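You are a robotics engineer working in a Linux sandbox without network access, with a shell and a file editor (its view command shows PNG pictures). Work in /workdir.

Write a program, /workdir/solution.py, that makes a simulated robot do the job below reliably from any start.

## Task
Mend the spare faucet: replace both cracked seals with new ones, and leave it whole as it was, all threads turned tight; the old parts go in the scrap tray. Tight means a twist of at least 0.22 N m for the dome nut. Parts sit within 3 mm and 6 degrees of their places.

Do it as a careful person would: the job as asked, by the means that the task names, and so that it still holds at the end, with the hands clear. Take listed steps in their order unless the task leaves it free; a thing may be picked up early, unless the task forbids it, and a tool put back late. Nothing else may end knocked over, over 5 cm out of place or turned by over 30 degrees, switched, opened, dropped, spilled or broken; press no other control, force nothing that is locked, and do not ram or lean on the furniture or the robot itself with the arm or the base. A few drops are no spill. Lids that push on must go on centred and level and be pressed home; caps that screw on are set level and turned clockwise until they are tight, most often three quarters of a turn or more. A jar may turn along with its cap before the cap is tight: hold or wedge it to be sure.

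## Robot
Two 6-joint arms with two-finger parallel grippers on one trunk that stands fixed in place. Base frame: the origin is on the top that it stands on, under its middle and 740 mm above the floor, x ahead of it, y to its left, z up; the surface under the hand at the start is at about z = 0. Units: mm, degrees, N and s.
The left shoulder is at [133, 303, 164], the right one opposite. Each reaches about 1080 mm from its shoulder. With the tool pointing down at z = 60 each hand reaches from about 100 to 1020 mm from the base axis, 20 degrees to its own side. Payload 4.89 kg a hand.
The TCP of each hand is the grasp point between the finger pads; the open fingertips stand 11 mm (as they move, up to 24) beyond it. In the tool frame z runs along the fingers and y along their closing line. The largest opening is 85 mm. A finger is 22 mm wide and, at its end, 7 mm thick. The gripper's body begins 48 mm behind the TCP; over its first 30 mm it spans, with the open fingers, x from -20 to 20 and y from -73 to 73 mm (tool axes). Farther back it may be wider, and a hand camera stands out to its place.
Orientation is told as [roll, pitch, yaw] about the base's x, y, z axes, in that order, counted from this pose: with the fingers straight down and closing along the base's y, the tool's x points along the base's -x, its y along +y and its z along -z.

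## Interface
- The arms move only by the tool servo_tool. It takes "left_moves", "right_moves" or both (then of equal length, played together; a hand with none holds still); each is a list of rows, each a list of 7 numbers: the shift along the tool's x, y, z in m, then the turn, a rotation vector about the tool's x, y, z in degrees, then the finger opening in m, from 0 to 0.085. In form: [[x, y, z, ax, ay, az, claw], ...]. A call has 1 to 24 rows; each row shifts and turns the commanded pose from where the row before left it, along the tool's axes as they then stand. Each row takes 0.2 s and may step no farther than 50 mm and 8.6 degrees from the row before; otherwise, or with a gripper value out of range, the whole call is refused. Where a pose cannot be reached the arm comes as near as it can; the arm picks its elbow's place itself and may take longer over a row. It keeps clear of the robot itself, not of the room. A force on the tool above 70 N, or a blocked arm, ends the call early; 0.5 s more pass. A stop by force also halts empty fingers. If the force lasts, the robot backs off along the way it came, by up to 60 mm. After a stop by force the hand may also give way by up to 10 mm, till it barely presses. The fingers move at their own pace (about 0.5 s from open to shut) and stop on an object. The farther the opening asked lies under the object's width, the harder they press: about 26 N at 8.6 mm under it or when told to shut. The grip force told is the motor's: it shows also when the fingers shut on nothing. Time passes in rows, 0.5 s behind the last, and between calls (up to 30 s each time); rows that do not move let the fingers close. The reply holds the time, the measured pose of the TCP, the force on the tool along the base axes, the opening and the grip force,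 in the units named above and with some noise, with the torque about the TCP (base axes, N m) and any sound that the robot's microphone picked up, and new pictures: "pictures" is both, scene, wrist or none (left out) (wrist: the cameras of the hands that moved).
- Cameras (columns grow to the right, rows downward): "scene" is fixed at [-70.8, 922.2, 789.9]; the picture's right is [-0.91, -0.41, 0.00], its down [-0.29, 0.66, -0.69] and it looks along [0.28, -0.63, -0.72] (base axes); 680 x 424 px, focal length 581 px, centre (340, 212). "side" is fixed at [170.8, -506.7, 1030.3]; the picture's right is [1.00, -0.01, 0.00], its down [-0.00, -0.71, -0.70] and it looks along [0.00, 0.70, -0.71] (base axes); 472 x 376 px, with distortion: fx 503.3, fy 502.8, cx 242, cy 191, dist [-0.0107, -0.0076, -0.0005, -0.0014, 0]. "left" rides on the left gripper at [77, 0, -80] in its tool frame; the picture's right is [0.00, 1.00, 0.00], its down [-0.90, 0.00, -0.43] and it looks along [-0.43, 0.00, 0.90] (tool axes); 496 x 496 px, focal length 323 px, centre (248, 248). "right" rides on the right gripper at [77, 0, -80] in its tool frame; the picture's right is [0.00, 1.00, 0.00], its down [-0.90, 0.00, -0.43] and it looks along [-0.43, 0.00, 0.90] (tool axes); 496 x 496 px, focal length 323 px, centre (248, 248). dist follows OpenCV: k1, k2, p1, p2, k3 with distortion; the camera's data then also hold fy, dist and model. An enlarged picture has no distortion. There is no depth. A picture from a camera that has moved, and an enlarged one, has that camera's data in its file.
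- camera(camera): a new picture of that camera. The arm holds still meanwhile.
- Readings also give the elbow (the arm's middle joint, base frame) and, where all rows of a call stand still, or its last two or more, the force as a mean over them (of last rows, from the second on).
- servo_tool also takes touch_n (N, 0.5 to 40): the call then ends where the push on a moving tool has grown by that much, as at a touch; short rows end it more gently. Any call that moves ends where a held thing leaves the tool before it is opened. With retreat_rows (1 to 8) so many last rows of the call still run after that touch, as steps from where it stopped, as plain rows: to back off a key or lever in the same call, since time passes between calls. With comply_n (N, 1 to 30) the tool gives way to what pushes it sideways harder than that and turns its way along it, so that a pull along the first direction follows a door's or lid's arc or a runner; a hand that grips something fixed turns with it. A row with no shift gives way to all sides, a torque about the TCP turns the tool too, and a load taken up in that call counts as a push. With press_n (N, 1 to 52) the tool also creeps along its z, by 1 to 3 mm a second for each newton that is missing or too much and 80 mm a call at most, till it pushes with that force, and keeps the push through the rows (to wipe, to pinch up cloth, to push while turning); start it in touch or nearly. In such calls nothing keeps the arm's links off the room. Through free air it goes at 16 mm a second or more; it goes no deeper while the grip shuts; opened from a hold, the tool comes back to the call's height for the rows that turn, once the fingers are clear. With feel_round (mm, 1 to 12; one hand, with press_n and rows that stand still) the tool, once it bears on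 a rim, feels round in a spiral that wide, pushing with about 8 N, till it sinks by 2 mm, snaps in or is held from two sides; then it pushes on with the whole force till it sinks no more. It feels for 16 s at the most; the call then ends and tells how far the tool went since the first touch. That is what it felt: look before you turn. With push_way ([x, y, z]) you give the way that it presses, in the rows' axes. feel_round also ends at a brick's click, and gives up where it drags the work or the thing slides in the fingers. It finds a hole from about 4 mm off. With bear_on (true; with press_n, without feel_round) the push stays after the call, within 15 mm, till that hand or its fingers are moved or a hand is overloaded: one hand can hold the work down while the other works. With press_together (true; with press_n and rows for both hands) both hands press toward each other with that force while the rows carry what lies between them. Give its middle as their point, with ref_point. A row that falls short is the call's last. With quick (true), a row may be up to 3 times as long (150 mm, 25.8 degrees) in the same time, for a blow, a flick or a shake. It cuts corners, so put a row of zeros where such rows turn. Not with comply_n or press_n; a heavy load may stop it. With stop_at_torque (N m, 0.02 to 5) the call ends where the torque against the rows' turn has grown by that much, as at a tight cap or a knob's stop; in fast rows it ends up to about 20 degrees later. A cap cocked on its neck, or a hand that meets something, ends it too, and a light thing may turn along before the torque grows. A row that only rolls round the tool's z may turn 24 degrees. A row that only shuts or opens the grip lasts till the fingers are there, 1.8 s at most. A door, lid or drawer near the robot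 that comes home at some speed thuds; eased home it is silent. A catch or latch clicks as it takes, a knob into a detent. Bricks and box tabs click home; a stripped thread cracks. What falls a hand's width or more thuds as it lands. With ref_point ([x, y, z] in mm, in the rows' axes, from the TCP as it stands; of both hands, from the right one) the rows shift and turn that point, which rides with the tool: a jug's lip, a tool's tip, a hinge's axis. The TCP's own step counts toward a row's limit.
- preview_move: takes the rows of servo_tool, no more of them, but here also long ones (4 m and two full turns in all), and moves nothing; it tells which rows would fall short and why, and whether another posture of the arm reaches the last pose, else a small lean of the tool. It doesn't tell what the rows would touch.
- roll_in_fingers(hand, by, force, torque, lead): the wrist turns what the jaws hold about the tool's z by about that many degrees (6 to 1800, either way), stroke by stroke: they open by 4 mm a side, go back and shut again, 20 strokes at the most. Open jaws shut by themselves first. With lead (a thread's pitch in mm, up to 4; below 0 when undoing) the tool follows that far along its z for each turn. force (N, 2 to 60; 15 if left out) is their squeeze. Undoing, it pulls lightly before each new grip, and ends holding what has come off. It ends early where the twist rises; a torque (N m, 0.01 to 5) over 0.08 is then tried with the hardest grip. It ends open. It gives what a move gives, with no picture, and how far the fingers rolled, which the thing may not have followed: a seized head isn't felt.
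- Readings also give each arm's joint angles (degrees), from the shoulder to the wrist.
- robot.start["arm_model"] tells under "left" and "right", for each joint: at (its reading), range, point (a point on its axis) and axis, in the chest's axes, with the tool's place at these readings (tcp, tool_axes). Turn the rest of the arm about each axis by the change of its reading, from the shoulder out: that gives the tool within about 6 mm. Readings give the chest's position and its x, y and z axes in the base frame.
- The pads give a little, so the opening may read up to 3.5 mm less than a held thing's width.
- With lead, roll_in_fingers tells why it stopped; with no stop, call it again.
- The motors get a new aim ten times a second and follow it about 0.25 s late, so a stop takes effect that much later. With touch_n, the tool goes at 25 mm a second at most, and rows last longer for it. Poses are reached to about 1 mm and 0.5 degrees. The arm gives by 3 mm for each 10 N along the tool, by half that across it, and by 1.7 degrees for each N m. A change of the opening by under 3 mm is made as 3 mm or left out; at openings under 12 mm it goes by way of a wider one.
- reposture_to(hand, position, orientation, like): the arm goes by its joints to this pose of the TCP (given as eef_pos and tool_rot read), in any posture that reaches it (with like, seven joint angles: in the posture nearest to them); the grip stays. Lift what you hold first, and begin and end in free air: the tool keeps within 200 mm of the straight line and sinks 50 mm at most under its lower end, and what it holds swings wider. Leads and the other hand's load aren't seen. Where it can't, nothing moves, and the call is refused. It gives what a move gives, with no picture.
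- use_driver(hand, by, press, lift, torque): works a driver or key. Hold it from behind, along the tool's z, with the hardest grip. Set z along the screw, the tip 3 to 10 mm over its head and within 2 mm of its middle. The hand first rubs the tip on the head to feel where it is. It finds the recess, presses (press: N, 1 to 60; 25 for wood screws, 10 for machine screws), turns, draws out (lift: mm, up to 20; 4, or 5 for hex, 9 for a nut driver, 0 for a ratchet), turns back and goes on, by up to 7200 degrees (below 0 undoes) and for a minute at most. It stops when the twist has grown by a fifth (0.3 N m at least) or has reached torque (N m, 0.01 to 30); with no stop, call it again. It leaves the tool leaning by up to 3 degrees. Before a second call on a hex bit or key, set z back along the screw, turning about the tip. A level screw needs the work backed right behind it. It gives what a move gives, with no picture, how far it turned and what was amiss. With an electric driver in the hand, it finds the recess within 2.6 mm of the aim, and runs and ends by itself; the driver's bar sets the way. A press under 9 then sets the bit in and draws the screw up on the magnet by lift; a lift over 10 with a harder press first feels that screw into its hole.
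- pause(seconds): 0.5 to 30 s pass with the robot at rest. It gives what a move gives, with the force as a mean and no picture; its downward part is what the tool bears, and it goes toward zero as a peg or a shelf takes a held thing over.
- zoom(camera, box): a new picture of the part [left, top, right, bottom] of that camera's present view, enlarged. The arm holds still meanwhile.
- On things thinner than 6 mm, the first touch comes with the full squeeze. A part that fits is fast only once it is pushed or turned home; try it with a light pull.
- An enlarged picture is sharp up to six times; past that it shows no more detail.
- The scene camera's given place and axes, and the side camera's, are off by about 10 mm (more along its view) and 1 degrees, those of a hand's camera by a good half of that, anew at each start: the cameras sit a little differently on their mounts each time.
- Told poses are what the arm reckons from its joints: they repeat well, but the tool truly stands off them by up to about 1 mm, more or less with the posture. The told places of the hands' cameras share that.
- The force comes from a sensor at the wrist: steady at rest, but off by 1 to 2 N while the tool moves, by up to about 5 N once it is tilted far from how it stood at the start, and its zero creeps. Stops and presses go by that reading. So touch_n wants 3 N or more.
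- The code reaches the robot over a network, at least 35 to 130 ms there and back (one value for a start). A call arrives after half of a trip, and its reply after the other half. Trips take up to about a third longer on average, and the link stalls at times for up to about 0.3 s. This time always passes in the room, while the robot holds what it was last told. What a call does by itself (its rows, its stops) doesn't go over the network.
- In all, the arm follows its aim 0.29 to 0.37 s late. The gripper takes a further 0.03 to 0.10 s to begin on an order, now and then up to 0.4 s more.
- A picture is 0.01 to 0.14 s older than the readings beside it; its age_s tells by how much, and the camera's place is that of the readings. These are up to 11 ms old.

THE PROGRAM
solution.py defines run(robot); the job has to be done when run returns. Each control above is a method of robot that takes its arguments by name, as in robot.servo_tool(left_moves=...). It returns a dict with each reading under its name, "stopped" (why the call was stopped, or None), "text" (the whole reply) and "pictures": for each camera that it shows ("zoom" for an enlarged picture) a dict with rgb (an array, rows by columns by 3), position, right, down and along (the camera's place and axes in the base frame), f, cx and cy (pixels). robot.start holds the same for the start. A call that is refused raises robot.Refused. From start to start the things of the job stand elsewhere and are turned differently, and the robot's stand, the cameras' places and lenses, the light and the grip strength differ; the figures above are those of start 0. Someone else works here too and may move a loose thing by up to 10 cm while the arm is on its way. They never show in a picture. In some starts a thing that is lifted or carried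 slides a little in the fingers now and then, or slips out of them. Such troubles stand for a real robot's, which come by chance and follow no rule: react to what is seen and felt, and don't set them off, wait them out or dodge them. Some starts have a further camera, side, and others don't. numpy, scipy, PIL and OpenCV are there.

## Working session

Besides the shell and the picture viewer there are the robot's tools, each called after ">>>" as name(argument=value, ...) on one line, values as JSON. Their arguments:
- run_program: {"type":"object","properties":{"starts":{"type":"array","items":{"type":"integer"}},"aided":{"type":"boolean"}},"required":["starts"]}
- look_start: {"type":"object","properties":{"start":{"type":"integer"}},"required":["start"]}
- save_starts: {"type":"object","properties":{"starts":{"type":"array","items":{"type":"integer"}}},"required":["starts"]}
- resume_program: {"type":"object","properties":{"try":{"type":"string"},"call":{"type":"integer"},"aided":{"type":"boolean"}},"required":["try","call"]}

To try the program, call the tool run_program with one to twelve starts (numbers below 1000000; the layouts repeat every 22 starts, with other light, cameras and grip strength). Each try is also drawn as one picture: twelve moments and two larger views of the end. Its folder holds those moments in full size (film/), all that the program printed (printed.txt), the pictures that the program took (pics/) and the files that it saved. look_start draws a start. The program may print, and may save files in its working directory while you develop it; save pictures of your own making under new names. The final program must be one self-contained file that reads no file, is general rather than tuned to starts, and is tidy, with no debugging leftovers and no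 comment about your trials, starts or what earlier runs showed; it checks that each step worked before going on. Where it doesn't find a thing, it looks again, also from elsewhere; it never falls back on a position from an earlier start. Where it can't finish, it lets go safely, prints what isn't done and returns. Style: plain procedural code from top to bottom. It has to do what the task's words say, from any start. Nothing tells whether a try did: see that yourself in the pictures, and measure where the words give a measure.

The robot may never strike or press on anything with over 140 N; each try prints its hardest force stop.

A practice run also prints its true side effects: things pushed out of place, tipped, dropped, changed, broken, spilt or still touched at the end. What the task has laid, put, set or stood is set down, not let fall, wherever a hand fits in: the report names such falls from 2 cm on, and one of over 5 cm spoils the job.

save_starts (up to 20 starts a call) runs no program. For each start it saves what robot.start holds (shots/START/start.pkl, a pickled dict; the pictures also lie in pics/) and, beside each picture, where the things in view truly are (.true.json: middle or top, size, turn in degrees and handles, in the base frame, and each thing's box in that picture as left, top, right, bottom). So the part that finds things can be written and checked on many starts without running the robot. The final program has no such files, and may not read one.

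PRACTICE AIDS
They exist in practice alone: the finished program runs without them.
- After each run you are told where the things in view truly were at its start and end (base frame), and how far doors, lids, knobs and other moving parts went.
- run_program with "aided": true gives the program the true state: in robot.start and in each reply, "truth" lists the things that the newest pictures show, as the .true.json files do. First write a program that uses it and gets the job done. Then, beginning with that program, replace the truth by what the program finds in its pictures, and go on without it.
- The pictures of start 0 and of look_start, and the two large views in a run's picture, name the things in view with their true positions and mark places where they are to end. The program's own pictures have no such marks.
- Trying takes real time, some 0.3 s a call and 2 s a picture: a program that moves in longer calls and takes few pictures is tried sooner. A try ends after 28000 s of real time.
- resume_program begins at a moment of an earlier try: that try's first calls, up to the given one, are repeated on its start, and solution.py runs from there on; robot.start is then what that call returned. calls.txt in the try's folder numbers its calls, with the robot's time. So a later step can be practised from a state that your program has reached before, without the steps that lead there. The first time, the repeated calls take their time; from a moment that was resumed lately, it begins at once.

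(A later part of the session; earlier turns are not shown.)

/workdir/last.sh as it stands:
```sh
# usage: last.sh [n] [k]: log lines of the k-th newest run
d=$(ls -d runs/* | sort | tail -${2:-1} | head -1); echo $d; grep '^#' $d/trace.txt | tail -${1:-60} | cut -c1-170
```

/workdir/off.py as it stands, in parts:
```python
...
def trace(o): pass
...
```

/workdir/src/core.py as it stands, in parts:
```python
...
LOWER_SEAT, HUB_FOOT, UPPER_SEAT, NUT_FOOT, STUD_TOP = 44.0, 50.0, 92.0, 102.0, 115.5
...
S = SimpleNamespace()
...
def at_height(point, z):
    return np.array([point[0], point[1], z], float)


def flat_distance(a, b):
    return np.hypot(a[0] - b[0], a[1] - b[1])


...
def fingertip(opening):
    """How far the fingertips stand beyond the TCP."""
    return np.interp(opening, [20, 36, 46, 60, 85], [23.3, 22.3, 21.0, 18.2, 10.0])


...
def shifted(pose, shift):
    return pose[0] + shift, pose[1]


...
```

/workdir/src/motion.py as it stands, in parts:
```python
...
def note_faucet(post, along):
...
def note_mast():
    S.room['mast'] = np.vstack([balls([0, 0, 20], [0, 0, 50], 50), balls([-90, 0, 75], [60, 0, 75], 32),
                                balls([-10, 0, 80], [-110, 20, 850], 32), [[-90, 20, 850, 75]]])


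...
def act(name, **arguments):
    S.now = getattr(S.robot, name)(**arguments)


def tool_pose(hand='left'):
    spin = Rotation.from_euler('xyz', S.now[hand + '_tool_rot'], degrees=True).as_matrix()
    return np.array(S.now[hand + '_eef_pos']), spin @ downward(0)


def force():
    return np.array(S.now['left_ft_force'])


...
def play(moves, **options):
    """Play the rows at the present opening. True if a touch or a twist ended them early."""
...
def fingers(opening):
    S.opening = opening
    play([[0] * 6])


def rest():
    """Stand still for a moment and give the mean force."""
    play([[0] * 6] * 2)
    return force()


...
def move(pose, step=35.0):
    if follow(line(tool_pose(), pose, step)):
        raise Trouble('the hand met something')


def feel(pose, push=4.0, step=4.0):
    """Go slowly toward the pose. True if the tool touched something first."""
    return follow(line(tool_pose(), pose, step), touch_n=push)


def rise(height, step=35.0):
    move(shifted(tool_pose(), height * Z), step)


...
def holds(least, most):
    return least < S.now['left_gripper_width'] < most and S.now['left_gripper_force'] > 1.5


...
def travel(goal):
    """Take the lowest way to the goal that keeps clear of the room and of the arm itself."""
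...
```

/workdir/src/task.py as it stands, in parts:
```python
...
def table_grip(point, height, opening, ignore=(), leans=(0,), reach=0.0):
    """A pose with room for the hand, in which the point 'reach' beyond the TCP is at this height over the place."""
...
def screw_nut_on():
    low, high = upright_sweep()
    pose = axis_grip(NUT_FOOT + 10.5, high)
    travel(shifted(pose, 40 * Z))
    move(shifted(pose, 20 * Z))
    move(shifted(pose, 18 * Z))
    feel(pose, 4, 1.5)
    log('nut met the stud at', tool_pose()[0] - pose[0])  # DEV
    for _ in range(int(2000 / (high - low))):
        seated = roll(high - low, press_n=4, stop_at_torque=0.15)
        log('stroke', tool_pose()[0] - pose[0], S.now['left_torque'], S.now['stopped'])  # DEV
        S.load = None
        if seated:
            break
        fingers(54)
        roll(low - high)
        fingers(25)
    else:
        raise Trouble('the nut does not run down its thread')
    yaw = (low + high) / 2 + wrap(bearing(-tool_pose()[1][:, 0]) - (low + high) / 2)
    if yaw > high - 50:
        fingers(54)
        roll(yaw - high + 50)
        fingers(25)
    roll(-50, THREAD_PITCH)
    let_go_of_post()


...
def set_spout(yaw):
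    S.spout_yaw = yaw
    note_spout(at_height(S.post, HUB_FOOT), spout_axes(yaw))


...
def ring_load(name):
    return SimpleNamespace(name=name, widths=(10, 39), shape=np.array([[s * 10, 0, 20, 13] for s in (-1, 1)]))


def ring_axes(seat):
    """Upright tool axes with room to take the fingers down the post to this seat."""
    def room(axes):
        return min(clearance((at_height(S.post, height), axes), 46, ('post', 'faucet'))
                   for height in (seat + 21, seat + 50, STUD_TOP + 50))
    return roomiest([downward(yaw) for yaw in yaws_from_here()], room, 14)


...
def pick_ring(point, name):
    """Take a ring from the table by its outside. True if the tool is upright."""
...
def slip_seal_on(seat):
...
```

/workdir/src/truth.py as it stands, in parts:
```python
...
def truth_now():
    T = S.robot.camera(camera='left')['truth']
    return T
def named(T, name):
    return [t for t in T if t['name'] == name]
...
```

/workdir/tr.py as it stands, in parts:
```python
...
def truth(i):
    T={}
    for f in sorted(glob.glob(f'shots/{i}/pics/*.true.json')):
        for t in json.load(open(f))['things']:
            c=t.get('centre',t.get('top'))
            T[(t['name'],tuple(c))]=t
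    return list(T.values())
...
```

View /workdir/runs/033_start0/film.png

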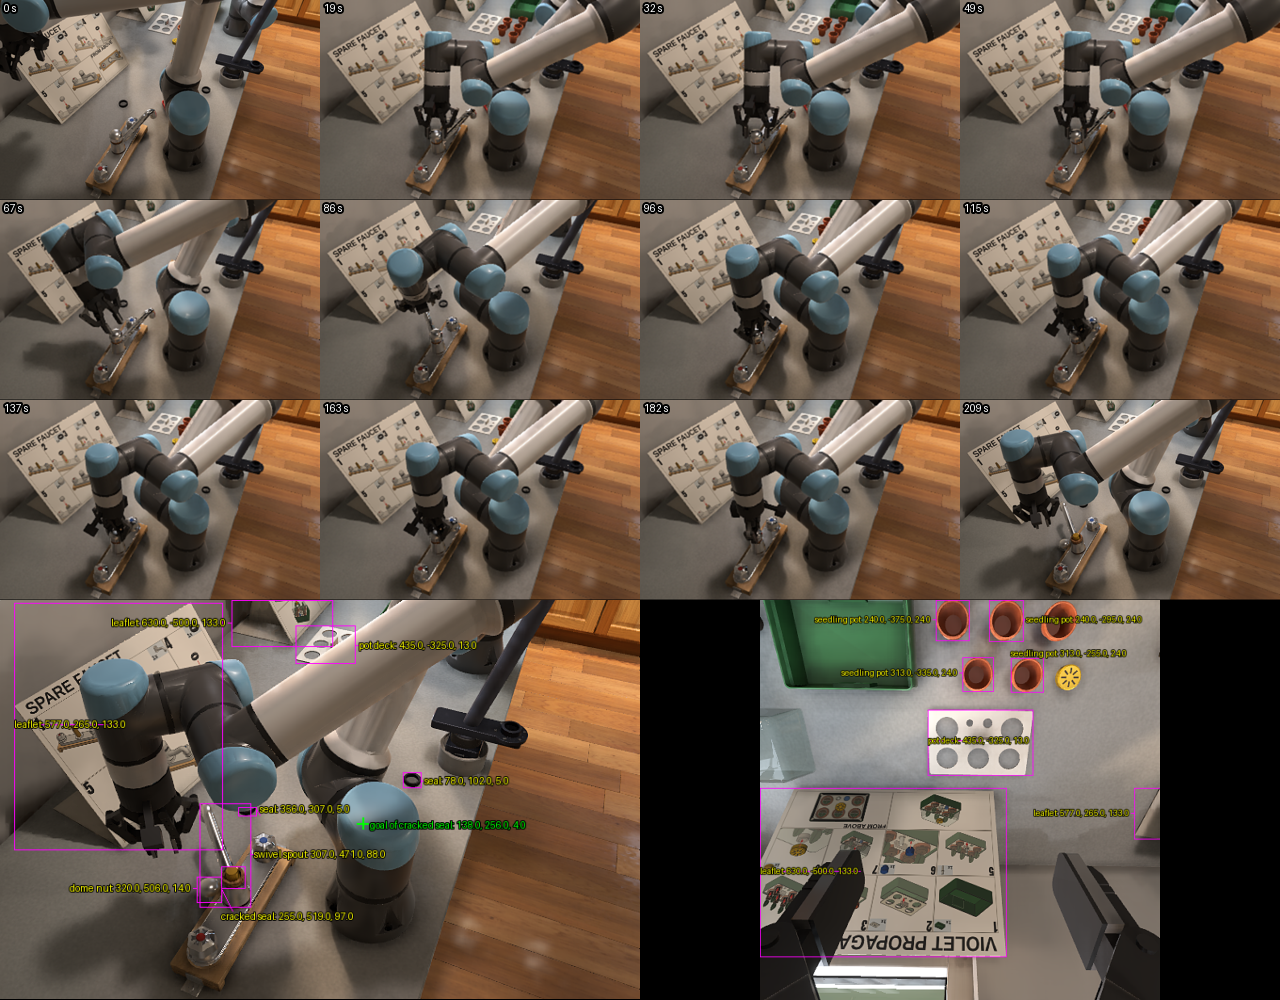

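```bash
cd /workdir && tail -3 runs/033_start0/calls.txt | cut -c1-300; cat runs/033_start0/printed.txt | tail -3; grep -n "== unscrew" -B22 runs/033_start0/trace.txt | cut -c1-200
```

```text
141 203.8 s servo_tool
142 205.7 s servo_tool
143 208.6 s servo_tool
  File "solution.py", line 296, in check_load
    raise Trouble(f'the {name} slipped out of the fingers')
<run_path>.Trouble: the nut slipped out of the fingers
42-52.4 p[256.8, 513.0, 120.5] r[-0.4, 32.3, -72.3] F[-7.9, -5.2, 3.4] T[0.12, -0.55, -0.09] w39.6/25.9 q-26.9  
43-53.3 p[256.7, 513.0, 120.5] r[-0.2, 32.3, -72.3] F[-1.2, -1.4, 0.8] T[0.07, 0.06, -0.11] w39.6/25.6 q-27.0  
44-54.4 p[256.7, 513.0, 120.5] r[-0.2, 32.3, -72.3] F[-1.3, -2.3, 1.2] T[0.19, -0.13, -0.14] w39.6/25.9 q-27.0  
45-# post [253.99, 519.68, 0.0]
46-58.1 p[261.7, 518.5, 120.7] r[0.0, 32.0, -12.2] F[4.3, -1.8, 0.8] T[0.31, -0.21, -0.04] w39.6/25.0 q-35.9  
47-59.2 p[261.7, 518.6, 120.7] r[-0.1, 32.1, -12.1] F[4.1, -3.0, 1.5] T[0.43, -0.35, -0.03] w39.6/25.9 q-35.9  
48-# twist 0.06
49-61.2 p[261.7, 518.5, 120.6] r[0.0, 32.1, -12.1] F[-0.8, 0.5, 0.9] T[-0.06, -0.13, 0.02] w54.5/0.1 q-35.9  
50-62.1 p[261.7, 518.5, 120.6] r[0.0, 32.1, -12.1] F[-1.0, 0.4, 0.9] T[-0.06, -0.16, 0.0] w54.5/0.1 q-35.9  
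51-63.2 p[260.5, 519.5, 171.2] r[-0.5, 32.0, -12.5] F[-0.3, 1.0, 0.4] T[-0.09, -0.02, 0.06] w54.5/0.0 q-36.4  
52-# == <lambda> 63.20
53-# swivel -114.00 -42.00 (-32, -8, 180) 11.30
54-66.5 p[260.4, 519.3, 171.2] r[-0.6, 32.1, -12.5] F[-0.6, 0.6, 0.5] T[-0.06, -0.06, 0.03] w38.4/0.1 q-36.3  
55-69.6 p[243.4, 419.3, 156.9] r[32.3, 25.0, 66.0] F[-0.2, 1.2, 0.6] T[-0.1, -0.02, 0.1] w38.4/0.0 q-27.8  
56-70.5 p[233.3, 418.1, 143.9] r[31.9, 24.7, 65.8] F[-0.1, 1.1, 0.8] T[-0.07, -0.03, 0.12] w38.4/0.1 q-28.5  
57-72.7 p[212.9, 414.0, 119.6] r[31.8, 25.4, 65.8] F[0.1, 1.1, 0.7] T[-0.08, -0.01, 0.12] w38.4/0.1 q-30.1 {'touch_n': 5} 
58-73.8 p[212.9, 414.0, 119.6] r[31.8, 25.4, 65.8] F[0.1, 1.0, 0.5] T[-0.08, -0.01, 0.11] w24.5/0.3 q-30.1  
59-79.7 p[330.8, 437.8, 120.5] r[9.8, 24.9, 132.4] F[0.1, -0.3, -0.5] T[-0.1, 0.02, -0.03] w24.5/0.3 q-57.9 {'touch_n': 15} 
60-80.9 p[338.9, 445.3, 120.6] r[7.6, 24.8, 138.2] F[0.0, -0.6, -0.6] T[-0.01, 0.04, 0.0] w24.5/0.2 q-59.3 {'touch_n': 15} 
61-82.2 p[339.0, 445.2, 120.4] r[7.5, 24.8, 138.1] F[0.4, -0.6, -0.6] T[0.02, 0.03, 0.02] w19.9/17.3 q-59.2  
62-83.3 p[338.9, 445.4, 121.3] r[7.7, 25.2, 138.2] F[0.5, 0.0, -0.5] T[-0.05, 0.03, -0.02] w38.4/0.1 q-59.6  
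63-84.4 p[327.8, 464.6, 165.5] r[7.6, 25.2, 138.2] F[1.1, -0.4, -0.5] T[0.01, 0.11, -0.07] w38.4/0.1 q-64.8  
64:# == unscrew_nut 84.40
```

>>> run_program(starts=[7,2], aided=true)

```text
start 7: the program ran to its end; ended at 501 s after 306 calls; force stops 0; side effects: none; picture: runs/034_start7/film.png
truly, at the start (base frame, mm): seal middle [336.0, 232.0, 5.0], turned -139.0 degrees; swivel spout middle [226.0, 555.0, 89.0], turned -114.0 degrees; seal middle [325.0, 151.0, 5.0], turned 162.0 degrees; dome nut middle [255.0, 620.0, 115.0], turned -90.0 degrees; cracked seal middle [255.0, 620.0, 97.0], turned -90.0 degrees; fix scrap top [255.0, 396.0, 4.0], turned 82.0 degrees; vent cap middle [315.0, -75.0, 8.0], turned -90.0 degrees; seedling pot middle [313.0, -155.0, 24.0], turned -90.0 degrees; seedling pot middle [240.0, -115.0, 24.0], turned -90.0 degrees; spares block middle [250.0, 145.0, 10.0], turned -90.0 degrees; seedling pot middle [240.0, -195.0, 24.0], turned -90.0 degrees; leaflet middle [524.0, 312.0, 133.0], turned -103.0 degrees; seedling pot middle [313.0, -235.0, 24.0], turned -90.0 degrees
truly, at the end (base frame, mm): seal middle [256.0, 620.0, 97.0], turned -162.0 degrees; swivel spout middle [225.0, 555.0, 89.0], turned -115.0 degrees; seal middle [255.0, 619.0, 49.0], turned 164.0 degrees; dome nut middle [255.0, 620.0, 115.0], turned -157.0 degrees; cracked seal middle [262.0, 369.0, 9.0], turned 134.0 degrees; cracked seal middle [267.0, 428.0, 9.0], turned -92.0 degrees; fix scrap top [255.0, 394.0, 4.0], turned 82.0 degrees; scrap tray middle [255.0, 394.0, 11.0], turned 82.0 degrees; leaflet middle [630.0, -400.0, 133.0], turned -90.0 degrees; leaflet middle [524.0, 312.0, 133.0], turned -103.0 degrees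; seedling pot middle [313.0, -235.0, 24.0], turned -90.0 degrees; propagator trough middle [270.0, -440.0, 30.0], turned -90.0 degrees; seedling pot middle [240.0, -275.0, 24.0], turned -90.0 degrees; pot deck middle [435.0, -225.0, 13.0], turned -90.0 degrees

start 2: the program crashed; ended at 243 s after 154 calls; force stops 0; side effects: fix worn1 was dropped, not set down; picture: runs/034_start2/film.png
truly, at the start (base frame, mm): seal middle [391.0, 203.0, 5.0], turned -143.0 degrees; swivel spout middle [226.0, 455.0, 89.0], turned -114.0 degrees; seal middle [360.0, 386.0, 5.0], turned -31.0 degrees; dome nut middle [255.0, 520.0, 115.0], turned -90.0 degrees; cracked seal middle [255.0, 520.0, 97.0], turned -90.0 degrees; fix scrap top [147.0, 213.0, 4.0], turned -99.0 degrees; leaflet middle [571.0, 267.0, 133.0], turned -83.0 degrees; spares block middle [250.0, 45.0, 10.0], turned -90.0 degrees
truly, at the end (base frame, mm): seal middle [391.0, 203.0, 5.0], turned -143.0 degrees; swivel spout middle [308.0, 471.0, 87.0], turned -43.0 degrees; seal middle [360.0, 386.0, 5.0], turned -31.0 degrees; dome nut middle [405.0, 520.0, 14.0], turned 55.0 degrees; cracked seal middle [318.0, 515.0, 46.0], turned 71.0 degrees; fix scrap top [147.0, 213.0, 4.0], turned -99.0 degrees; scrap tray middle [147.0, 213.0, 11.0], turned -99.0 degrees; leaflet middle [571.0, 267.0, 133.0], turned -83.0 degrees; seedling pot middle [313.0, -335.0, 24.0], turned -90.0 degrees; seedling pot middle [313.0, -255.0, 24.0], turned -90.0 degrees; pot deck middle [435.0, -325.0, 13.0], turned -90.0 degrees; seedling pot middle [240.0, -375.0, 24.0], turned -90.0 degrees; seedling pot middle [240.0, -295.0, 24.0], turned -90.0 degrees; leaflet middle [629.0, -500.0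, 133.0], turned -90.0 degrees
Traceback (most recent call last):
  File "solution.py", line 986, in run
    step()
    ~~~~^^
  File "solution.py", line 981, in <lambda>
    lambda: pull_old_seal(UPPER_SEAT), scrap_ring, lift_spout, park_spout,
            ~~~~~~~~~~~~~^^^^^^^^^^^^
  File "solution.py", line 875, in pull_old_seal
    move((at_height(S.post, STUD_TOP + 55), axes), 15)
    ~~~~^^^^^^^^^^^^^^^^^^^^^^^^^^^^^^^^^^^^^^^^^^^^^^
  File "solution.py", line 269, in move
    if follow(line(tool_pose(), pose, step)):
       ~~~~~~^^^^^^^^^^^^^^^^^^^^^^^^^^^^^^^
  File "solution.py", line 262, in follow
    check_load()
    ~~~~~~~~~~^^
  File "solution.py", line 296, in check_load
    raise Trouble(f'the {name} slipped out of the fingers')
<run_path>.Trouble: the old seal slipped out of the fingers
```

```bash
cd /workdir; sh last.sh 25 2 | grep -v post; sh last.sh 25 1 | grep -v post
```

```text
runs/034_start2
# home -114.00 aside -42.00
# == loosen_nut 3.00
# loosen 32 -72.50 -10
# twist 0.03
# == <lambda> 31.10
# swivel -114.00 -42.00 (-32, 0, 180) 11.68
# == unscrew_nut 53.70
# == park_nut 208.20
# spot [405.11, 519.22, 0.0] 0
# == <lambda> 227.70
# stack 103.40
runs/034_start7
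# == <lambda> 418.00
# swivel -84.27 -114.00 (-8, -8, 180) 15.76
# == tighten_nut 435.00
# turned 10 twist 0.03 [0.05, -0.07, 0.05] [0.2, -0.4, 0.3]
# turned 20 twist -0.07 [-0.13, -0.04, -0.05] [0.9, 1.2, 0.0]
# turned 30 twist -0.00 [0.01, 0.02, 0.02] [4.3, 2.0, -0.2]
# turned 40 twist 0.06 [-0.09, -0.14, 0.08] [3.2, 3.4, 0.4]
# turned 50 twist 0.16 [0.19, 0.19, 0.18] [6.7, -0.6, -0.1]
# turned 54 twist 0.37 [-0.11, -0.16, 0.39] [6.2, 0.1, 0.3]
# turned 58 twist 0.20 [0.13, 0.22, 0.22] [3.7, -2.5, 0.8]
# turned 62 twist 0.16 [-0.16, -0.19, 0.18] [3.2, -1.1, 0.2]
# turned 66 twist -0.15 [0.05, 0.04, -0.13] [3.2, -1.9, 1.0]
# turned 76 twist 0.00 [-0.1, -0.16, 0.02] [2.8, -1.6, 0.5]
# turned 86 twist 0.40 [0.2, 0.18, 0.42] [3.8, -2.1, -0.1]
# turned 90 twist 0.37 [-0.27, -0.1, 0.39] [3.6, -1.5, 0.7]
# turned 10 twist -0.02 [-0.03, 0.23, -0.05] [1.3, 0.5, 0.0]
# turned 20 twist -0.31 [-0.2, 0.32, -0.34] [1.0, 0.5, -0.4]
# turned 30 twist 0.44 [-0.07, -0.07, 0.41] [3.9, 2.2, -0.3]
# turned 34 twist -0.05 [0.04, 0.17, -0.08] [4.4, 2.5, -0.4]
# turned 44 twist -0.00 [-0.05, -0.15, -0.03] [4.0, 0.1, -0.4]
# turned 54 twist 0.58 [-0.13, -0.18, 0.55] [4.6, 0.1, -0.3]
# spout ([225.0, 555.0, 89.0], -115.0, 0)
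# end -115.00
```

```bash
cd /workdir && tail -14 runs/034_start2/trace.txt | cut -c1-230; echo; grep -A32 "== tighten" runs/034_start7/trace.txt | cut -c1-150 | grep -v "^# turned"; grep -E "^# (stack|wedge|probe|let go|spout seated|nut met|stroke|table at|tray)" runs/034_start7/trace.txt | cut -c1-150
```

```text
225.3 p[405.3, 518.9, 23.9] r[0.0, 0.1, -90.1] F[-0.8, -0.3, 0.6] T[0.04, -0.09, 0.01] w45.3/0.0 q-37.9  
226.5 p[405.3, 518.9, 23.9] r[0.0, 0.1, -90.1] F[-0.7, -0.1, 0.7] T[0.01, -0.09, 0.01] w53.9/0.0 q-37.9  
227.7 p[405.2, 518.8, 74.2] r[0.1, 0.1, -90.1] F[-0.4, 0.3, -0.2] T[-0.03, -0.05, 0.01] w53.9/0.0 q-37.9  
# == <lambda> 227.70
229.0 p[405.2, 518.9, 74.3] r[0.0, 0.1, -90.1] F[-0.2, 0.1, -0.4] T[0.0, -0.01, 0.0] w27.9/0.0 q-37.9  
231.7 p[255.1, 519.5, 165.2] r[0.0, -0.1, -90.1] F[-0.2, 0.1, 0.1] T[0.0, -0.02, 0.01] w27.9/0.0 q-64.9  
232.8 p[255.2, 519.8, 145.8] r[0.0, -0.1, -90.1] F[-1.1, 0.3, 0.6] T[-0.02, -0.14, 0.0] w27.9/0.0 q-64.8  
234.9 p[254.8, 520.0, 126.2] r[-0.1, -0.1, -90.1] F[-0.8, -0.2, 2.1] T[0.03, -0.1, 0.01] w27.9/0.2 q-64.8 {'touch_n': 4.0} stopped in row 7 (left hand): the force on the tool changed by as much
# stack 103.40
235.9 p[255.0, 519.4, 128.8] r[0.0, -0.1, -90.1] F[-1.0, -0.2, 0.4] T[0.04, -0.14, 0.0] w27.9/0.1 q-64.7  
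237.1 p[255.0, 519.4, 128.8] r[0.0, -0.1, -90.1] F[-1.2, 0.1, 0.4] T[0.0, -0.15, 0.0] w45.9/0.0 q-64.8  
238.9 p[255.1, 519.5, 116.6] r[0.0, -0.1, -90.1] F[-0.8, 0.6, 1.0] T[-0.08, -0.09, 0.01] w45.9/0.1 q-64.8 {'touch_n': 4} 
240.9 p[255.2, 519.5, 116.6] r[0.0, -0.1, -90.1] F[-1.0, 0.5, 1.0] T[-0.08, -0.13, 0.01] w35.3/27.5 q-64.7  
242.5 p[255.2, 519.3, 170.7] r[-0.2, 0.1, -89.7] F[-1.2, -0.5, 0.1] T[0.08, -0.15, -0.01] w0.0/22.9 q-64.4  stopped in row 4 (left hand): the held thing left the tool; the comman

# == tighten_nut 435.00
436.2 p[225.5, 533.3, 164.3] r[7.9, 25.0, 65.8] F[0.1, -1.1, -0.6] T[0.07, -0.02, -0.05] w54.3/0.1 q-65.0  
438.9 p[254.5, 620.1, 170.8] r[0.0, 0.1, 120.0] F[0.2, 0.0, -0.3] T[0.01, 0.0, -0.01] w54.3/0.0 q-74.6  
439.8 p[255.0, 619.6, 159.9] r[0.0, 0.2, 120.0] F[-0.1, 0.5, 0.0] T[-0.08, -0.04, 0.02] w54.3/0.0 q-74.4  
442.1 p[254.6, 620.3, 123.3] r[0.0, 0.2, 120.0] F[0.6, 0.3, 0.5] T[-0.03, 0.07, 0.03] w54.3/0.1 q-74.6 {'touch_n': 8} 
443.2 p[254.6, 620.4, 123.4] r[0.0, 0.1, 120.0] F[0.4, -0.1, 0.5] T[0.02, 0.05, 0.02] w54.3/0.0 q-74.6  
444.4 p[254.6, 620.4, 123.4] r[0.0, 0.1, 120.0] F[0.7, -0.1, 0.4] T[0.03, 0.09, 0.02] w54.3/0.0 q-74.6  
445.5 p[254.8, 620.4, 123.7] r[0.0, -0.4, 120.0] F[0.3, 0.5, 1.2] T[-0.01, -0.19, 0.05] w39.6/32.9 q-74.2  
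446.6 p[254.8, 620.4, 123.7] r[0.0, -0.4, 120.0] F[0.4, 1.0, 1.2] T[-0.01, -0.13, 0.07] w39.6/32.9 q-74.2  
# post [254.99, 620.06, 0.0]
447.9 p[254.9, 620.5, 123.7] r[0.0, -0.3, 110.0] F[0.3, -0.9, 1.0] T[0.11, 0.13, 0.06] w39.6/32.6 q-74.2  
449.0 p[254.9, 620.5, 123.7] r[0.0, -0.3, 110.0] F[0.2, -0.4, 0.3] T[0.05, -0.07, 0.05] w39.6/32.3 q-74.2  
450.3 p[255.0, 620.5, 123.6] r[0.0, -0.3, 100.1] F[0.8, 1.0, 0.2] T[-0.12, 0.0, -0.05] w39.6/32.4 q-74.3  
451.4 p[255.0, 620.5, 123.6] r[0.0, -0.3, 100.1] F[0.9, 1.2, 0.0] T[-0.13, -0.04, -0.05] w39.6/33.4 q-74.3  
452.7 p[255.0, 620.5, 123.6] r[0.0, -0.4, 90.1] F[4.0, 1.7, -0.1] T[0.07, 0.16, 0.1] w39.6/32.5 q-74.3  
453.8 p[255.0, 620.4, 123.6] r[-0.1, -0.5, 90.0] F[4.3, 2.0, -0.2] T[0.01, 0.02, 0.02] w39.6/33.1 q-74.3  
455.1 p[255.1, 620.4, 123.5] r[-0.1, -0.4, 80.6] F[3.5, 3.2, 0.4] T[-0.09, -0.05, 0.18] w39.6/33.1 q-74.5  
456.3 p[255.1, 620.4, 123.5] r[-0.2, -0.5, 80.5] F[3.2, 3.4, 0.4] T[-0.09, -0.14, 0.08] w39.6/32.8 q-74.5  
457.6 p[255.3, 620.3, 123.4] r[-0.2, -0.3, 70.8] F[6.8, 0.0, 0.0] T[-0.1, -0.07, 0.36] w39.6/33.0 q-74.6  
458.7 p[255.2, 620.3, 123.3] r[-0.3, -0.4, 70.5] F[6.7, -0.6, -0.1] T[0.19, 0.19, 0.18] w39.6/32.7 q-74.7  
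459.6 p[255.3, 620.3, 123.3] r[-0.3, -0.2, 66.9] F[6.6, 0.1, 0.2] T[-0.07, -0.13, 0.46] w39.6/33.0 q-74.7  
460.7 p[255.2, 620.2, 123.3] r[-0.3, -0.3, 66.5] F[6.2, 0.1, 0.3] T[-0.11, -0.16, 0.39] w39.6/32.7 q-74.7  
461.6 p[255.0, 619.8, 123.2] r[-0.4, -0.2, 63.1] F[3.5, -2.0, 0.4] T[-0.03, 0.02, 0.43] w39.6/32.5 q-74.8  
462.7 p[255.1, 619.9, 123.2] r[-0.3, -0.2, 62.7] F[3.7, -2.5, 0.8] T[0.13, 0.22, 0.22] w39.6/33.1 q-74.8  
463.6 p[255.3, 620.4, 123.1] r[-0.4, -0.2, 58.7] F[4.1, -1.4, 0.4] T[-0.01, 0.04, 0.33] w40.0/32.4 q-74.8  
464.8 p[255.4, 620.3, 123.1] r[-0.3, -0.2, 58.2] F[3.2, -1.1, 0.2] T[-0.16, -0.19, 0.18] w40.0/32.9 q-74.7  
# stack 103.30
# tray lean 22.00
# stack 54.40
# tray lean 12.00
# table at -1.88
# wedge 32.30 [0.9, -0.4, 0.3]
# let go at 60.30
# stack 54.50
# probe [3.43, -2.87]
# probe [3.67, -2.52]
# spout seated at 49.80
# table at -1.57
# wedge 26.40 [0.9, 0.7, 7.8]
# wedge 26.80 [1.2, 0.9, 5.2]
# wedge 29.90 [0.3, 1.3, 8.1]
# let go at 9.50
# stack 103.30
# nut met the stud at [-0.21, -0.16, 5.62]
# stroke [0.79, -0.56, 4.52] [-0.2, -0.16, 0.02] None
# stroke [0.99, -0.46, 2.02] [-0.12, 0.0, 0.03] None
# stroke [1.29, -0.46, -0.08] [-0.21, -0.21, 0.03] None
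# stroke [1.09, -0.46, -2.18] [-0.2, -0.05, 0.03] None
# stroke [1.09, -0.46, -4.78] [-0.21, -0.14, 0.08] None
# stroke [-0.61, 0.14, -6.08] [-0.3, -0.02, -0.3] stopped in row 3 (left hand): the torque grew by the amount asked; the commanded pose is now the mea
```

```bash
cd /workdir && grep -E " (227.7|435.0|418.0) s" runs/034_start2/calls.txt runs/034_start7/calls.txt; cat > src/exp0.py <<'EOF'


def resume(robot, post, spout):
    S.robot, S.now, S.load, S.room, S.scrapped = robot, robot.start, None, {}, []
    S.opening = robot.start['left_gripper_width']
    S.shoulder = np.array([60, 420, 164.1]); note_mast()
    S.post = np.array([*post, 0.0]); note_faucet(S.post, Y)
    if spout is not None: set_spout(spout)
    S.seals = []

def thing(name, near=None):
    T = named(truth_now(), name)
    if near is not None: T = sorted(T, key=lambda t: np.linalg.norm(np.subtract(t['centre'], near)))
    return T[0] if T else None
def brief(t):
    return t and (t['centre'], t['tilt'])
EOF
cat > src/exp1.py <<'EOF'

def run(robot):
    resume(robot, (255.0, 519.6), -43)
    axes = ring_axes(UPPER_SEAT)
    fingers(46)
    travel((at_height(S.post, 165), axes))
    move((at_height(S.post, 135), axes))
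    feel((at_height(S.post, UPPER_SEAT + 0.5 + fingertip(36)), axes), 4, 3)
    fingers(0)
    for k in range(18):
        t = thing('cracked seal', tool_pose()[0])
        print(round(tool_pose()[0][2] - 22.3, 1), S.now['left_gripper_width'], S.now['left_gripper_force'], brief(t), t and t['foot_top_z'], force())
        play([[0, 0, -0.002 if k else -0.004, 0, 0, 0]])
EOF
cat > bexp.sh <<'EOF'
cat src/core.py src/motion.py src/truth.py src/task.py src/exp0.py src/exp1.py > solution.py
EOF
sh bexp.sh
```

```text
runs/034_start2/calls.txt:145 227.7 s servo_tool
runs/034_start7/calls.txt:242 418.0 s servo_tool
runs/034_start7/calls.txt:251 435.0 s servo_tool
```

>>> resume_program(try="runs/034_start2", call=145, aided=true)

```text
start 2: the program ran to its end; ended at 258 s after 41 calls; force stops 0; side effects: fix worn1 is still touched; picture: runs/035_start2/film.png
truly, at the start (base frame, mm): seal middle [391.0, 203.0, 5.0], turned -143.0 degrees; swivel spout middle [226.0, 455.0, 89.0], turned -114.0 degrees; seal middle [360.0, 386.0, 5.0], turned -31.0 degrees; dome nut middle [255.0, 520.0, 115.0], turned -90.0 degrees; cracked seal middle [255.0, 520.0, 97.0], turned -90.0 degrees; fix scrap top [147.0, 213.0, 4.0], turned -99.0 degrees; leaflet middle [571.0, 267.0, 133.0], turned -83.0 degrees; spares block middle [250.0, 45.0, 10.0], turned -90.0 degrees
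truly, at the end (base frame, mm): seal middle [391.0, 203.0, 5.0], turned -143.0 degrees; swivel spout middle [308.0, 471.0, 87.0], turned -43.0 degrees; seal middle [360.0, 386.0, 5.0], turned -31.0 degrees; dome nut middle [405.0, 520.0, 14.0], turned 55.0 degrees; cracked seal middle [255.0, 519.0, 133.0], turned -17.0 degrees; fix scrap top [147.0, 213.0, 4.0], turned -99.0 degrees; scrap tray middle [147.0, 213.0, 11.0], turned -99.0 degrees; leaflet middle [571.0, 267.0, 133.0], turned -83.0 degrees; seedling pot middle [313.0, -335.0, 24.0], turned -90.0 degrees; seedling pot middle [313.0, -255.0, 24.0], turned -90.0 degrees; pot deck middle [435.0, -325.0, 13.0], turned -90.0 degrees; seedling pot middle [240.0, -375.0, 24.0], turned -90.0 degrees; seedling pot middle [240.0, -295.0, 24.0], turned -90.0 degrees; leaflet middle [629.0, -500.0, 133.0], turned -90.0 degrees
93.2 35.3 27.6 ([255.0, 520.0, 98.0], 0) [92.0, 103.0] [-1.5  0.1  3.3]
94.7 35.3 27.3 ([255.0, 519.0, 99.0], 0) [94.0, 104.0] [ 2.1  4.4 -3.2]
97.8 35.3 28.1 ([255.0, 519.0, 102.0], 0) [97.0, 107.0] [-0.6  0.3 -0.4]
99.8 35.3 28.0 ([255.0, 519.0, 104.0], 0) [99.0, 109.0] [-0.2 -0.2 -0.2]
101.6 35.3 27.7 ([255.0, 519.0, 106.0], 0) [101.0, 111.0] [-1.5  0.8  0.1]
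103.7 35.3 27.3 ([255.0, 519.0, 108.0], 0) [103.0, 113.0] [-1.   0.6 -0.3]
105.5 35.3 28.0 ([255.0, 519.0, 110.0], 0) [105.0, 115.0] [-0.8  0.6 -0.1]
107.6 35.3 27.8 ([255.0, 519.0, 112.0], 0) [107.0, 117.0] [-0.6  0.3 -0.6]
109.6 35.3 27.6 ([255.0, 519.0, 114.0], 0) [109.0, 119.0] [ 0.3  0.1 -0.2]
111.8 31.9 28.5 ([255.0, 519.0, 115.0], 0) [110.0, 120.0] [-0.3  0.6  0. ]
113.4 24.8 27.5 ([255.0, 519.0, 115.0], 0) [110.0, 120.0] [1.1 0.4 0.2]
113.6 26.0 28.1 ([255.0, 519.0, 115.0], 0) [110.0, 121.0] [ 3.9  3.5 -5.2]
114.4 25.7 27.3 ([255.0, 519.0, 116.0], 0) [111.0, 121.0] [ 2.2  3.4 -9.2]
115.4 25.7 28.0 ([255.0, 519.0, 117.0], 0) [112.0, 122.0] [  2.4   3.6 -12.5]
121.9 17.1 27.5 ([255.0, 519.0, 125.0], 1) [120.0, 131.0] [-0.8  0.5  0.5]
124.0 17.1 27.9 ([255.0, 519.0, 127.0], 1) [122.0, 133.0] [-1.4  0.7  0.1]
125.9 17.1 28.5 ([255.0, 519.0, 129.0], 1) [124.0, 134.0] [-1.   0.8 -0.3]
128.0 17.1 28.1 ([255.0, 519.0, 131.0], 1) [126.0, 136.0] [-1.1  0.1 -0.5]
```

```bash
cd /workdir && cat > src/exp1.py <<'EOF'

def run(robot):
    resume(robot, (255.0, 519.6), -43)
    axes = ring_axes(UPPER_SEAT)
    fingers(46)
    travel((at_height(S.post, 165), axes))
    for cmd, step, then in [(26, 8, 22.5), (22.5, 8, 22.5), (29, 8, 22.5), (0, 4, 0), (26, 3, 22.5)] * 3:
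        fingers(46)
        move((at_height(S.post, 135), axes))
        feel((at_height(S.post, UPPER_SEAT + 0.3 + fingertip(36)), axes), 4, 3)
        fingers(cmd)
        move((at_height(S.post, 107 + 22.3), axes), 8)
        t = thing('cracked seal', tool_pose()[0]); before = t['centre'][2] - tool_pose()[0][2]
        rows = [[0, 0, -step / 1000, 0, 0, 0, cmd / 1000]] * int(16 / step) + [[0, 0, -step / 1000, 0, 0, 0, then / 1000]] * 2
        act('servo_tool', left_moves=rows); S.opening = then; trace({})
        stop = S.now['stopped']
        move((at_height(S.post, 165), axes)) if not stop else None
        rest()
        t = thing('cracked seal', tool_pose()[0])
        print(cmd, step, 'off', round(before, 1), '->', round(t['centre'][2] - tool_pose()[0][2], 1), S.now['left_gripper_width'], S.now['left_gripper_force'], brief(t), stop and stop[:60])
        if flat_distance(t['centre'], S.post) > 8: return
        if t['centre'][2] > 105:
            fingers(22.5)
            slip_seal_on(UPPER_SEAT)
EOF
sh bexp.sh
```

```text
(no output)
```

>>> resume_program(try="runs/034_start2", call=145, aided=true)

```text
start 2: the program crashed; ended at 283 s after 41 calls; force stops 0; side effects: fix worn1 is still touched; picture: runs/036_start2/film.png
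truly, at the start (base frame, mm): seal middle [391.0, 203.0, 5.0], turned -143.0 degrees; swivel spout middle [226.0, 455.0, 89.0], turned -114.0 degrees; seal middle [360.0, 386.0, 5.0], turned -31.0 degrees; dome nut middle [255.0, 520.0, 115.0], turned -90.0 degrees; cracked seal middle [255.0, 520.0, 97.0], turned -90.0 degrees; fix scrap top [147.0, 213.0, 4.0], turned -99.0 degrees; leaflet middle [571.0, 267.0, 133.0], turned -83.0 degrees; spares block middle [250.0, 45.0, 10.0], turned -90.0 degrees
truly, at the end (base frame, mm): seal middle [391.0, 203.0, 5.0], turned -143.0 degrees; swivel spout middle [306.0, 469.0, 88.0], turned -45.0 degrees; seal middle [360.0, 386.0, 5.0], turned -31.0 degrees; dome nut middle [405.0, 520.0, 14.0], turned 55.0 degrees; cracked seal middle [241.0, 521.0, 114.0], turned -40.0 degrees; scrap tray middle [147.0, 213.0, 11.0], turned -99.0 degrees; leaflet middle [571.0, 267.0, 133.0], turned -83.0 degrees; seedling pot middle [313.0, -335.0, 24.0], turned -90.0 degrees; seedling pot middle [313.0, -255.0, 24.0], turned -90.0 degrees; pot deck middle [435.0, -325.0, 13.0], turned -90.0 degrees; seedling pot middle [240.0, -375.0, 24.0], turned -90.0 degrees; seedling pot middle [240.0, -295.0, 24.0], turned -90.0 degrees; leaflet middle [629.0, -500.0, 133.0], turned -90.0 degrees
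26 8 off -17.3 -> -50.0 23.2 0.1 ([248.0, 520.0, 110.0], 50) stopped in row 4 (left hand): the held thing left the tool; 
Traceback (most recent call last):
  File "solution.py", line 1028, in run
    slip_seal_on(UPPER_SEAT)
    ~~~~~~~~~~~~^^^^^^^^^^^^
  File "solution.py", line 965, in slip_seal_on
    raise Trouble('the seal does not go home')
<run_path>.Trouble: the seal does not go home
```

```bash
cd /workdir && python3 - <<'EOF'
s=open('src/exp1.py').read()
s=s.replace("[(26, 8, 22.5), (22.5, 8, 22.5), (29, 8, 22.5), (0, 4, 0), (26, 3, 22.5)] * 3","[(0, 2, 0), (0, 4, 0), (0, 1, 0), (18, 2, 18), (0, 8, 0)] * 3")
s=s.replace("            slip_seal_on(UPPER_SEAT)","            try: slip_seal_on(UPPER_SEAT)\n            except Trouble as e: return print(e)")
s=s.replace("        rest()\n","        rest()\n        S.load = None\n")
open('src/exp1.py','w').write(s)
EOF
sh bexp.sh
```

```text
(no output)
```

>>> resume_program(try="runs/034_start2", call=145, aided=true)

```text
start 2: the program ran to its end; ended at 273 s after 35 calls; force stops 1, the hardest at 70 N; side effects: fix worn1 was dropped, not set down; picture: runs/037_start2/film.png
truly, at the start (base frame, mm): seal middle [391.0, 203.0, 5.0], turned -143.0 degrees; swivel spout middle [226.0, 455.0, 89.0], turned -114.0 degrees; seal middle [360.0, 386.0, 5.0], turned -31.0 degrees; dome nut middle [255.0, 520.0, 115.0], turned -90.0 degrees; cracked seal middle [255.0, 520.0, 97.0], turned -90.0 degrees; fix scrap top [147.0, 213.0, 4.0], turned -99.0 degrees; leaflet middle [571.0, 267.0, 133.0], turned -83.0 degrees; spares block middle [250.0, 45.0, 10.0], turned -90.0 degrees
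truly, at the end (base frame, mm): seal middle [391.0, 203.0, 5.0], turned -143.0 degrees; swivel spout middle [308.0, 471.0, 87.0], turned -43.0 degrees; seal middle [360.0, 386.0, 5.0], turned -31.0 degrees; dome nut middle [405.0, 520.0, 14.0], turned 55.0 degrees; cracked seal middle [163.0, 321.0, 5.0], turned -154.0 degrees; scrap tray middle [147.0, 213.0, 11.0], turned -99.0 degrees; leaflet middle [571.0, 267.0, 133.0], turned -83.0 degrees; seedling pot middle [313.0, -335.0, 24.0], turned -90.0 degrees; seedling pot middle [313.0, -255.0, 24.0], turned -90.0 degrees; pot deck middle [435.0, -325.0, 13.0], turned -90.0 degrees; seedling pot middle [240.0, -375.0, 24.0], turned -90.0 degrees; seedling pot middle [240.0, -295.0, 24.0], turned -90.0 degrees; leaflet middle [629.0, -500.0, 133.0], turned -90.0 degrees
0 2 off -17.5 -> -21.0 17.7 28.1 ([254.0, 519.0, 144.0], 1) None
0 4 off -111.1 -> -111.8 24.8 27.8 ([163.0, 321.0, 5.0], 180) stopped in row 4 (left hand): the force on the tool passed i
```

```bash
cd /workdir && sh last.sh 70 | tr '\n' ' '
```

```text
runs/037_start2 # wedge 22.30 [-0.1, 0.6, 0.4] # wedge 26.40 [-0.3, 0.3, 0.5] # wedge 30.40 [-0.3, 0.1, 0.6] # let go at 9.60 # stack 93.20 
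```

```bash
cd /workdir && sed -n 8,22p runs/037_start2/trace.txt | cut -c1-250; cat exp.py | head -60
```

```text
241.4 p[255.5, 519.4, 148.8] r[0.0, 0.1, -89.6] F[-1.1, 0.2, -0.4] T[-0.02, -0.13, -0.01] w17.7/27.9 q-64.6  
242.4 p[253.9, 519.5, 164.9] r[0.0, 0.0, -90.1] F[-0.5, 0.0, -0.3] T[0.02, -0.05, -0.01] w17.7/27.5 q-65.1  
243.6 p[253.9, 519.5, 165.0] r[0.0, 0.0, -90.1] F[-0.5, 0.1, -0.5] T[-0.01, -0.06, -0.01] w17.7/28.1 q-65.1  
245.0 p[253.9, 519.5, 164.9] r[0.0, 0.0, -90.1] F[-0.5, 0.4, -0.3] T[-0.05, -0.05, -0.01] w22.3/0.0 q-65.1   | heard: thud
246.5 p[255.7, 519.3, 163.9] r[0.0, 0.0, -90.1] F[-1.0, 0.3, 0.3] T[-0.03, -0.14, 0.0] w22.3/0.1 q-64.6  
247.7 p[254.9, 520.0, 143.2] r[0.0, 0.0, -90.1] F[0.1, 0.6, 0.5] T[-0.08, 0.04, 0.02] w22.3/0.0 q-64.9  
248.7 p[255.0, 519.8, 144.1] r[0.0, 0.0, -90.1] F[-0.4, 0.5, 0.4] T[-0.06, -0.04, 0.01] w22.3/0.1 q-64.8  
250.8 p[254.9, 519.8, 129.5] r[0.0, 0.0, -89.6] F[-0.1, 0.6, 0.4] T[-0.08, 0.01, 0.01] w22.3/0.0 q-64.8 {'touch_n': 20} 
# wedge 22.30 [-0.1, 0.6, 0.4]
252.0 p[255.0, 519.9, 126.8] r[0.0, 0.0, -90.1] F[-0.3, 0.3, 0.5] T[-0.03, -0.03, 0.01] w26.4/0.0 q-64.8 {'touch_n': 20} 
# wedge 26.40 [-0.3, 0.3, 0.5]
253.2 p[255.8, 518.9, 123.6] r[0.0, 0.0, -90.1] F[-0.3, 0.1, 0.6] T[-0.01, -0.03, 0.01] w30.4/0.0 q-64.5 {'touch_n': 20} 
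# wedge 30.40 [-0.3, 0.1, 0.6]
254.9 p[254.9, 518.4, 123.4] r[0.0, 0.0, -90.1] F[-1.1, -0.1, -0.1] T[0.02, -0.14, 0.01] w33.5/0.1 q-64.7  
256.0 p[255.1, 519.8, 123.9] r[0.0, 0.0, -90.1] F[-0.9, 0.1, 0.1] T[-0.01, -0.11, 0.01] w33.5/0.0 q-64.8  
def go(h,p,w,step=10,**k):
    G.grip[h]=w
    return call('servo_tool',None,left_moves=rows_to(*pose(h),np.array(p,float),rpy(0,0,0),w,step),**k)
def obj(near=None):
    r=G.robot.camera(camera='left')
    ts=[t for t in r.get('truth',[]) if t['name']=='seal']
    return min(ts,key=lambda t:np.linalg.norm(np.array(t['centre'])-pose('left')[0])) if ts else None
def st(tag):
    t=obj(); h='left'; p=pose(h)[0]
    print(tag,p,G.last[h+'_gripper_width'],G.last[h+'_ft_force'],t and (t['centre'],t['tilt'],float(round(t['centre'][2]-p[2],1))),(G.last['stopped'] or '')[:7])
    return t
def probe(h):
    c=pose(h)[0]; out=[]
    for ax in (1,0):
        e=np.eye(3)[ax]; ends=[]
        for s in (1,-1):
            go(h,c+s*6*e,G.grip[h],1,touch_n=3); ends.append(pose(h)[0][ax]); out.append((ends[-1],G.last[h+'_ft_force'][ax]))
        c[ax]=np.mean(ends); go(h,c,G.grip[h],2)
    print('probe',np.array(out).ravel(),c)
    return c
def run(robot):
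    init(robot)
    h='left'
    go(h,[255,620,180],50,30); go(h,[336,450,200],50,40); go(h,[336,232,160],50,40); go(h,[336,232,24.5],50,20); G.grip[h]=22; q(h,[0,0,0])
    go(h,[336,232,160],22,30);go(h,[336,450,200],22,40)
    for n,(ex,ey) in enumerate(((0,0),(.7,.7),(-.7,.7),(0,-.7))):
        print('==',ex,ey)
        go(h,[255+ex,620+ey,170],22,30); go(h,[255+ex,620+ey,143],22,30)
        q(h,[0,0,10],5,touch_n=3)
        call('servo_tool',None,left_moves=[[0,0,.002,0,0,0,w/1000] for w in (25.2,28.4,31.6,31.6,31.6,31.6)],touch_n=15); G.grip[h]=31.6
        t=st('on   ')
        c=probe(h); t=st('prob ')
        if n==3:
            G.grip[h]=50; q(h,[0,0,0]); q(h,[0,0,-60],3); st('fell'); return
        for k in range(2):
            go(h,[c[0],c[1],67],G.grip[h],4,touch_n=6); t=st('down ')
            if not G.last['stopped'] or pose(h)[0][2]<85: break
        G.grip[h]=50; q(h,[0,0,0]); t=obj()
        if np.hypot(t['centre'][0]-255,t['centre'][1]-620)>5: return
        z=max(66.8,t['centre'][2]+12)
        go(h,[255,620,z],50); G.grip[h]=0; q(h,[0,0,0]); go(h,[255,620,170],0,25); t=obj()
        d=170-t['centre'][2]
        go(h,[370,560,170],0,30); go(h,[370,560,d+10],0,30); go(h,[370,560,max(24,d+5.5)],0,5); go(h,pose(h)[0],50); c=obj()['centre']
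        go(h,[c[0],c[1],24.5],50,20); G.grip[h]=22; q(h,[0,0,0]); go(h,[c[0],c[1],170],22,30)
```

```bash
cd /workdir && cat > src/exp1.py <<'EOF'

def look_at_ring(point): return at_height(thing('cracked seal', point)['centre'], 0)
def run(robot):
    resume(robot, (255.0, 519.6), -43)
    spot = np.array([400., 640, 0])
    fingers(46)
    for n, (step, direct) in enumerate([(2, 1), (4, 0), (1, 1), (8, 0), (15, 1)] * 3):
        axes = ring_axes(UPPER_SEAT)
        fingers(46)
        travel((at_height(S.post, 165), axes))
        move((at_height(S.post, 135), axes))
        feel((at_height(S.post, UPPER_SEAT + 0.3 + fingertip(36)), axes), 4, 3)
        fingers(0)
        move((at_height(S.post, 107 + 22.3), axes), 8)
        t = thing('cracked seal', tool_pose()[0]); before = t['centre'][2] - tool_pose()[0][2]
        stop = play([[0, 0, -step / 1000, 0, 0, 0]] * int(np.ceil(16 / step)))
        S.load = ring_load('old')
        move((at_height(S.post, 175), axes))
        t = thing('cracked seal', tool_pose()[0]); off = t['centre'][2] - tool_pose()[0][2]
        print(step, 'off', round(before, 1), '->', round(off, 1), S.now['left_gripper_width'], t['tilt'], stop, end=' ')
        pose = table_grip(spot, 5 - off, 44)
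        travel(shifted(pose, 50 * Z)); move(shifted(pose, 10 * Z), 20); feel(shifted(pose, -8 * Z), 3, 2)
        print('down', round(tool_pose()[0][2], 1), thing('cracked seal', spot)['centre'][2], end=' ')
        S.load = None
        for w in ([48] if direct else [23, 44]): fingers(w)
        rise(50)
        t = thing('cracked seal', spot); print('direct' if direct else 'steps', np.round(t['centre'] - spot), t['tilt'], end=' ')
        pick_ring(at_height(t['centre'], 0), 'ring')
        try: slip_seal_on(UPPER_SEAT)
        except Trouble as e: return print(e)
        t = thing('cracked seal', tool_pose()[0]); print(brief(t))
EOF
sh bexp.sh
```

```text
(no output)
```

>>> resume_program(try="runs/034_start2", call=145, aided=true)

```text
start 2: the program ran to its end; ended at 425 s after 143 calls; force stops 0; side effects: none; picture: runs/038_start2/film.png
truly, at the start (base frame, mm): seal middle [391.0, 203.0, 5.0], turned -143.0 degrees; swivel spout middle [226.0, 455.0, 89.0], turned -114.0 degrees; seal middle [360.0, 386.0, 5.0], turned -31.0 degrees; dome nut middle [255.0, 520.0, 115.0], turned -90.0 degrees; cracked seal middle [255.0, 520.0, 97.0], turned -90.0 degrees; fix scrap top [147.0, 213.0, 4.0], turned -99.0 degrees; leaflet middle [571.0, 267.0, 133.0], turned -83.0 degrees; spares block middle [250.0, 45.0, 10.0], turned -90.0 degrees
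truly, at the end (base frame, mm): seal middle [391.0, 203.0, 5.0], turned -143.0 degrees; swivel spout middle [308.0, 471.0, 87.0], turned -43.0 degrees; seal middle [360.0, 386.0, 5.0], turned -31.0 degrees; dome nut middle [405.0, 520.0, 14.0], turned 55.0 degrees; cracked seal middle [255.0, 519.0, 100.0], turned -19.0 degrees; scrap tray middle [147.0, 213.0, 11.0], turned -99.0 degrees; leaflet middle [571.0, 267.0, 133.0], turned -83.0 degrees; seedling pot middle [313.0, -335.0, 24.0], turned -90.0 degrees; seedling pot middle [313.0, -255.0, 24.0], turned -90.0 degrees; pot deck middle [435.0, -325.0, 13.0], turned -90.0 degrees; seedling pot middle [240.0, -375.0, 24.0], turned -90.0 degrees; seedling pot middle [240.0, -295.0, 24.0], turned -90.0 degrees; leaflet middle [629.0, -500.0, 133.0], turned -90.0 degrees
2 off -18.4 -> -19.5 17.1 2 False down 25.0 5.0 direct [0. 0. 5.] 0 ([255.0, 520.0, 97.0], 2)
4 off -18.5 -> -21.6 17.1 2 False down 26.9 5.0 steps [-1.  0.  5.] 0 ([255.0, 520.0, 97.0], 2)
1 off -17.3 -> -20.1 17.1 2 False down 25.3 6.0 direct [-1.  0.  5.] 0 ([255.0, 520.0, 97.0], 2)
8 off -18.2 -> -20.9 17.1 1 False down 25.9 5.0 steps [0. 1. 5.] 0 the ring slipped out of the fingers
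```

```bash
cd /workdir; sh last.sh 170 | grep -v pick | sed 's/\[.*\]//' | tr '\n' ' '
```

```text
runs/038_start2 # table at -1.57 # wedge 34.40  # let go at 12.70 # stack 103.30 # table at -1.28 # wedge 34.40  # let go at 13.00 # stack 103.20 # table at -1.38 # wedge 34.40  # let go at 13.30 # stack 103.40 # table at -1.18 
```

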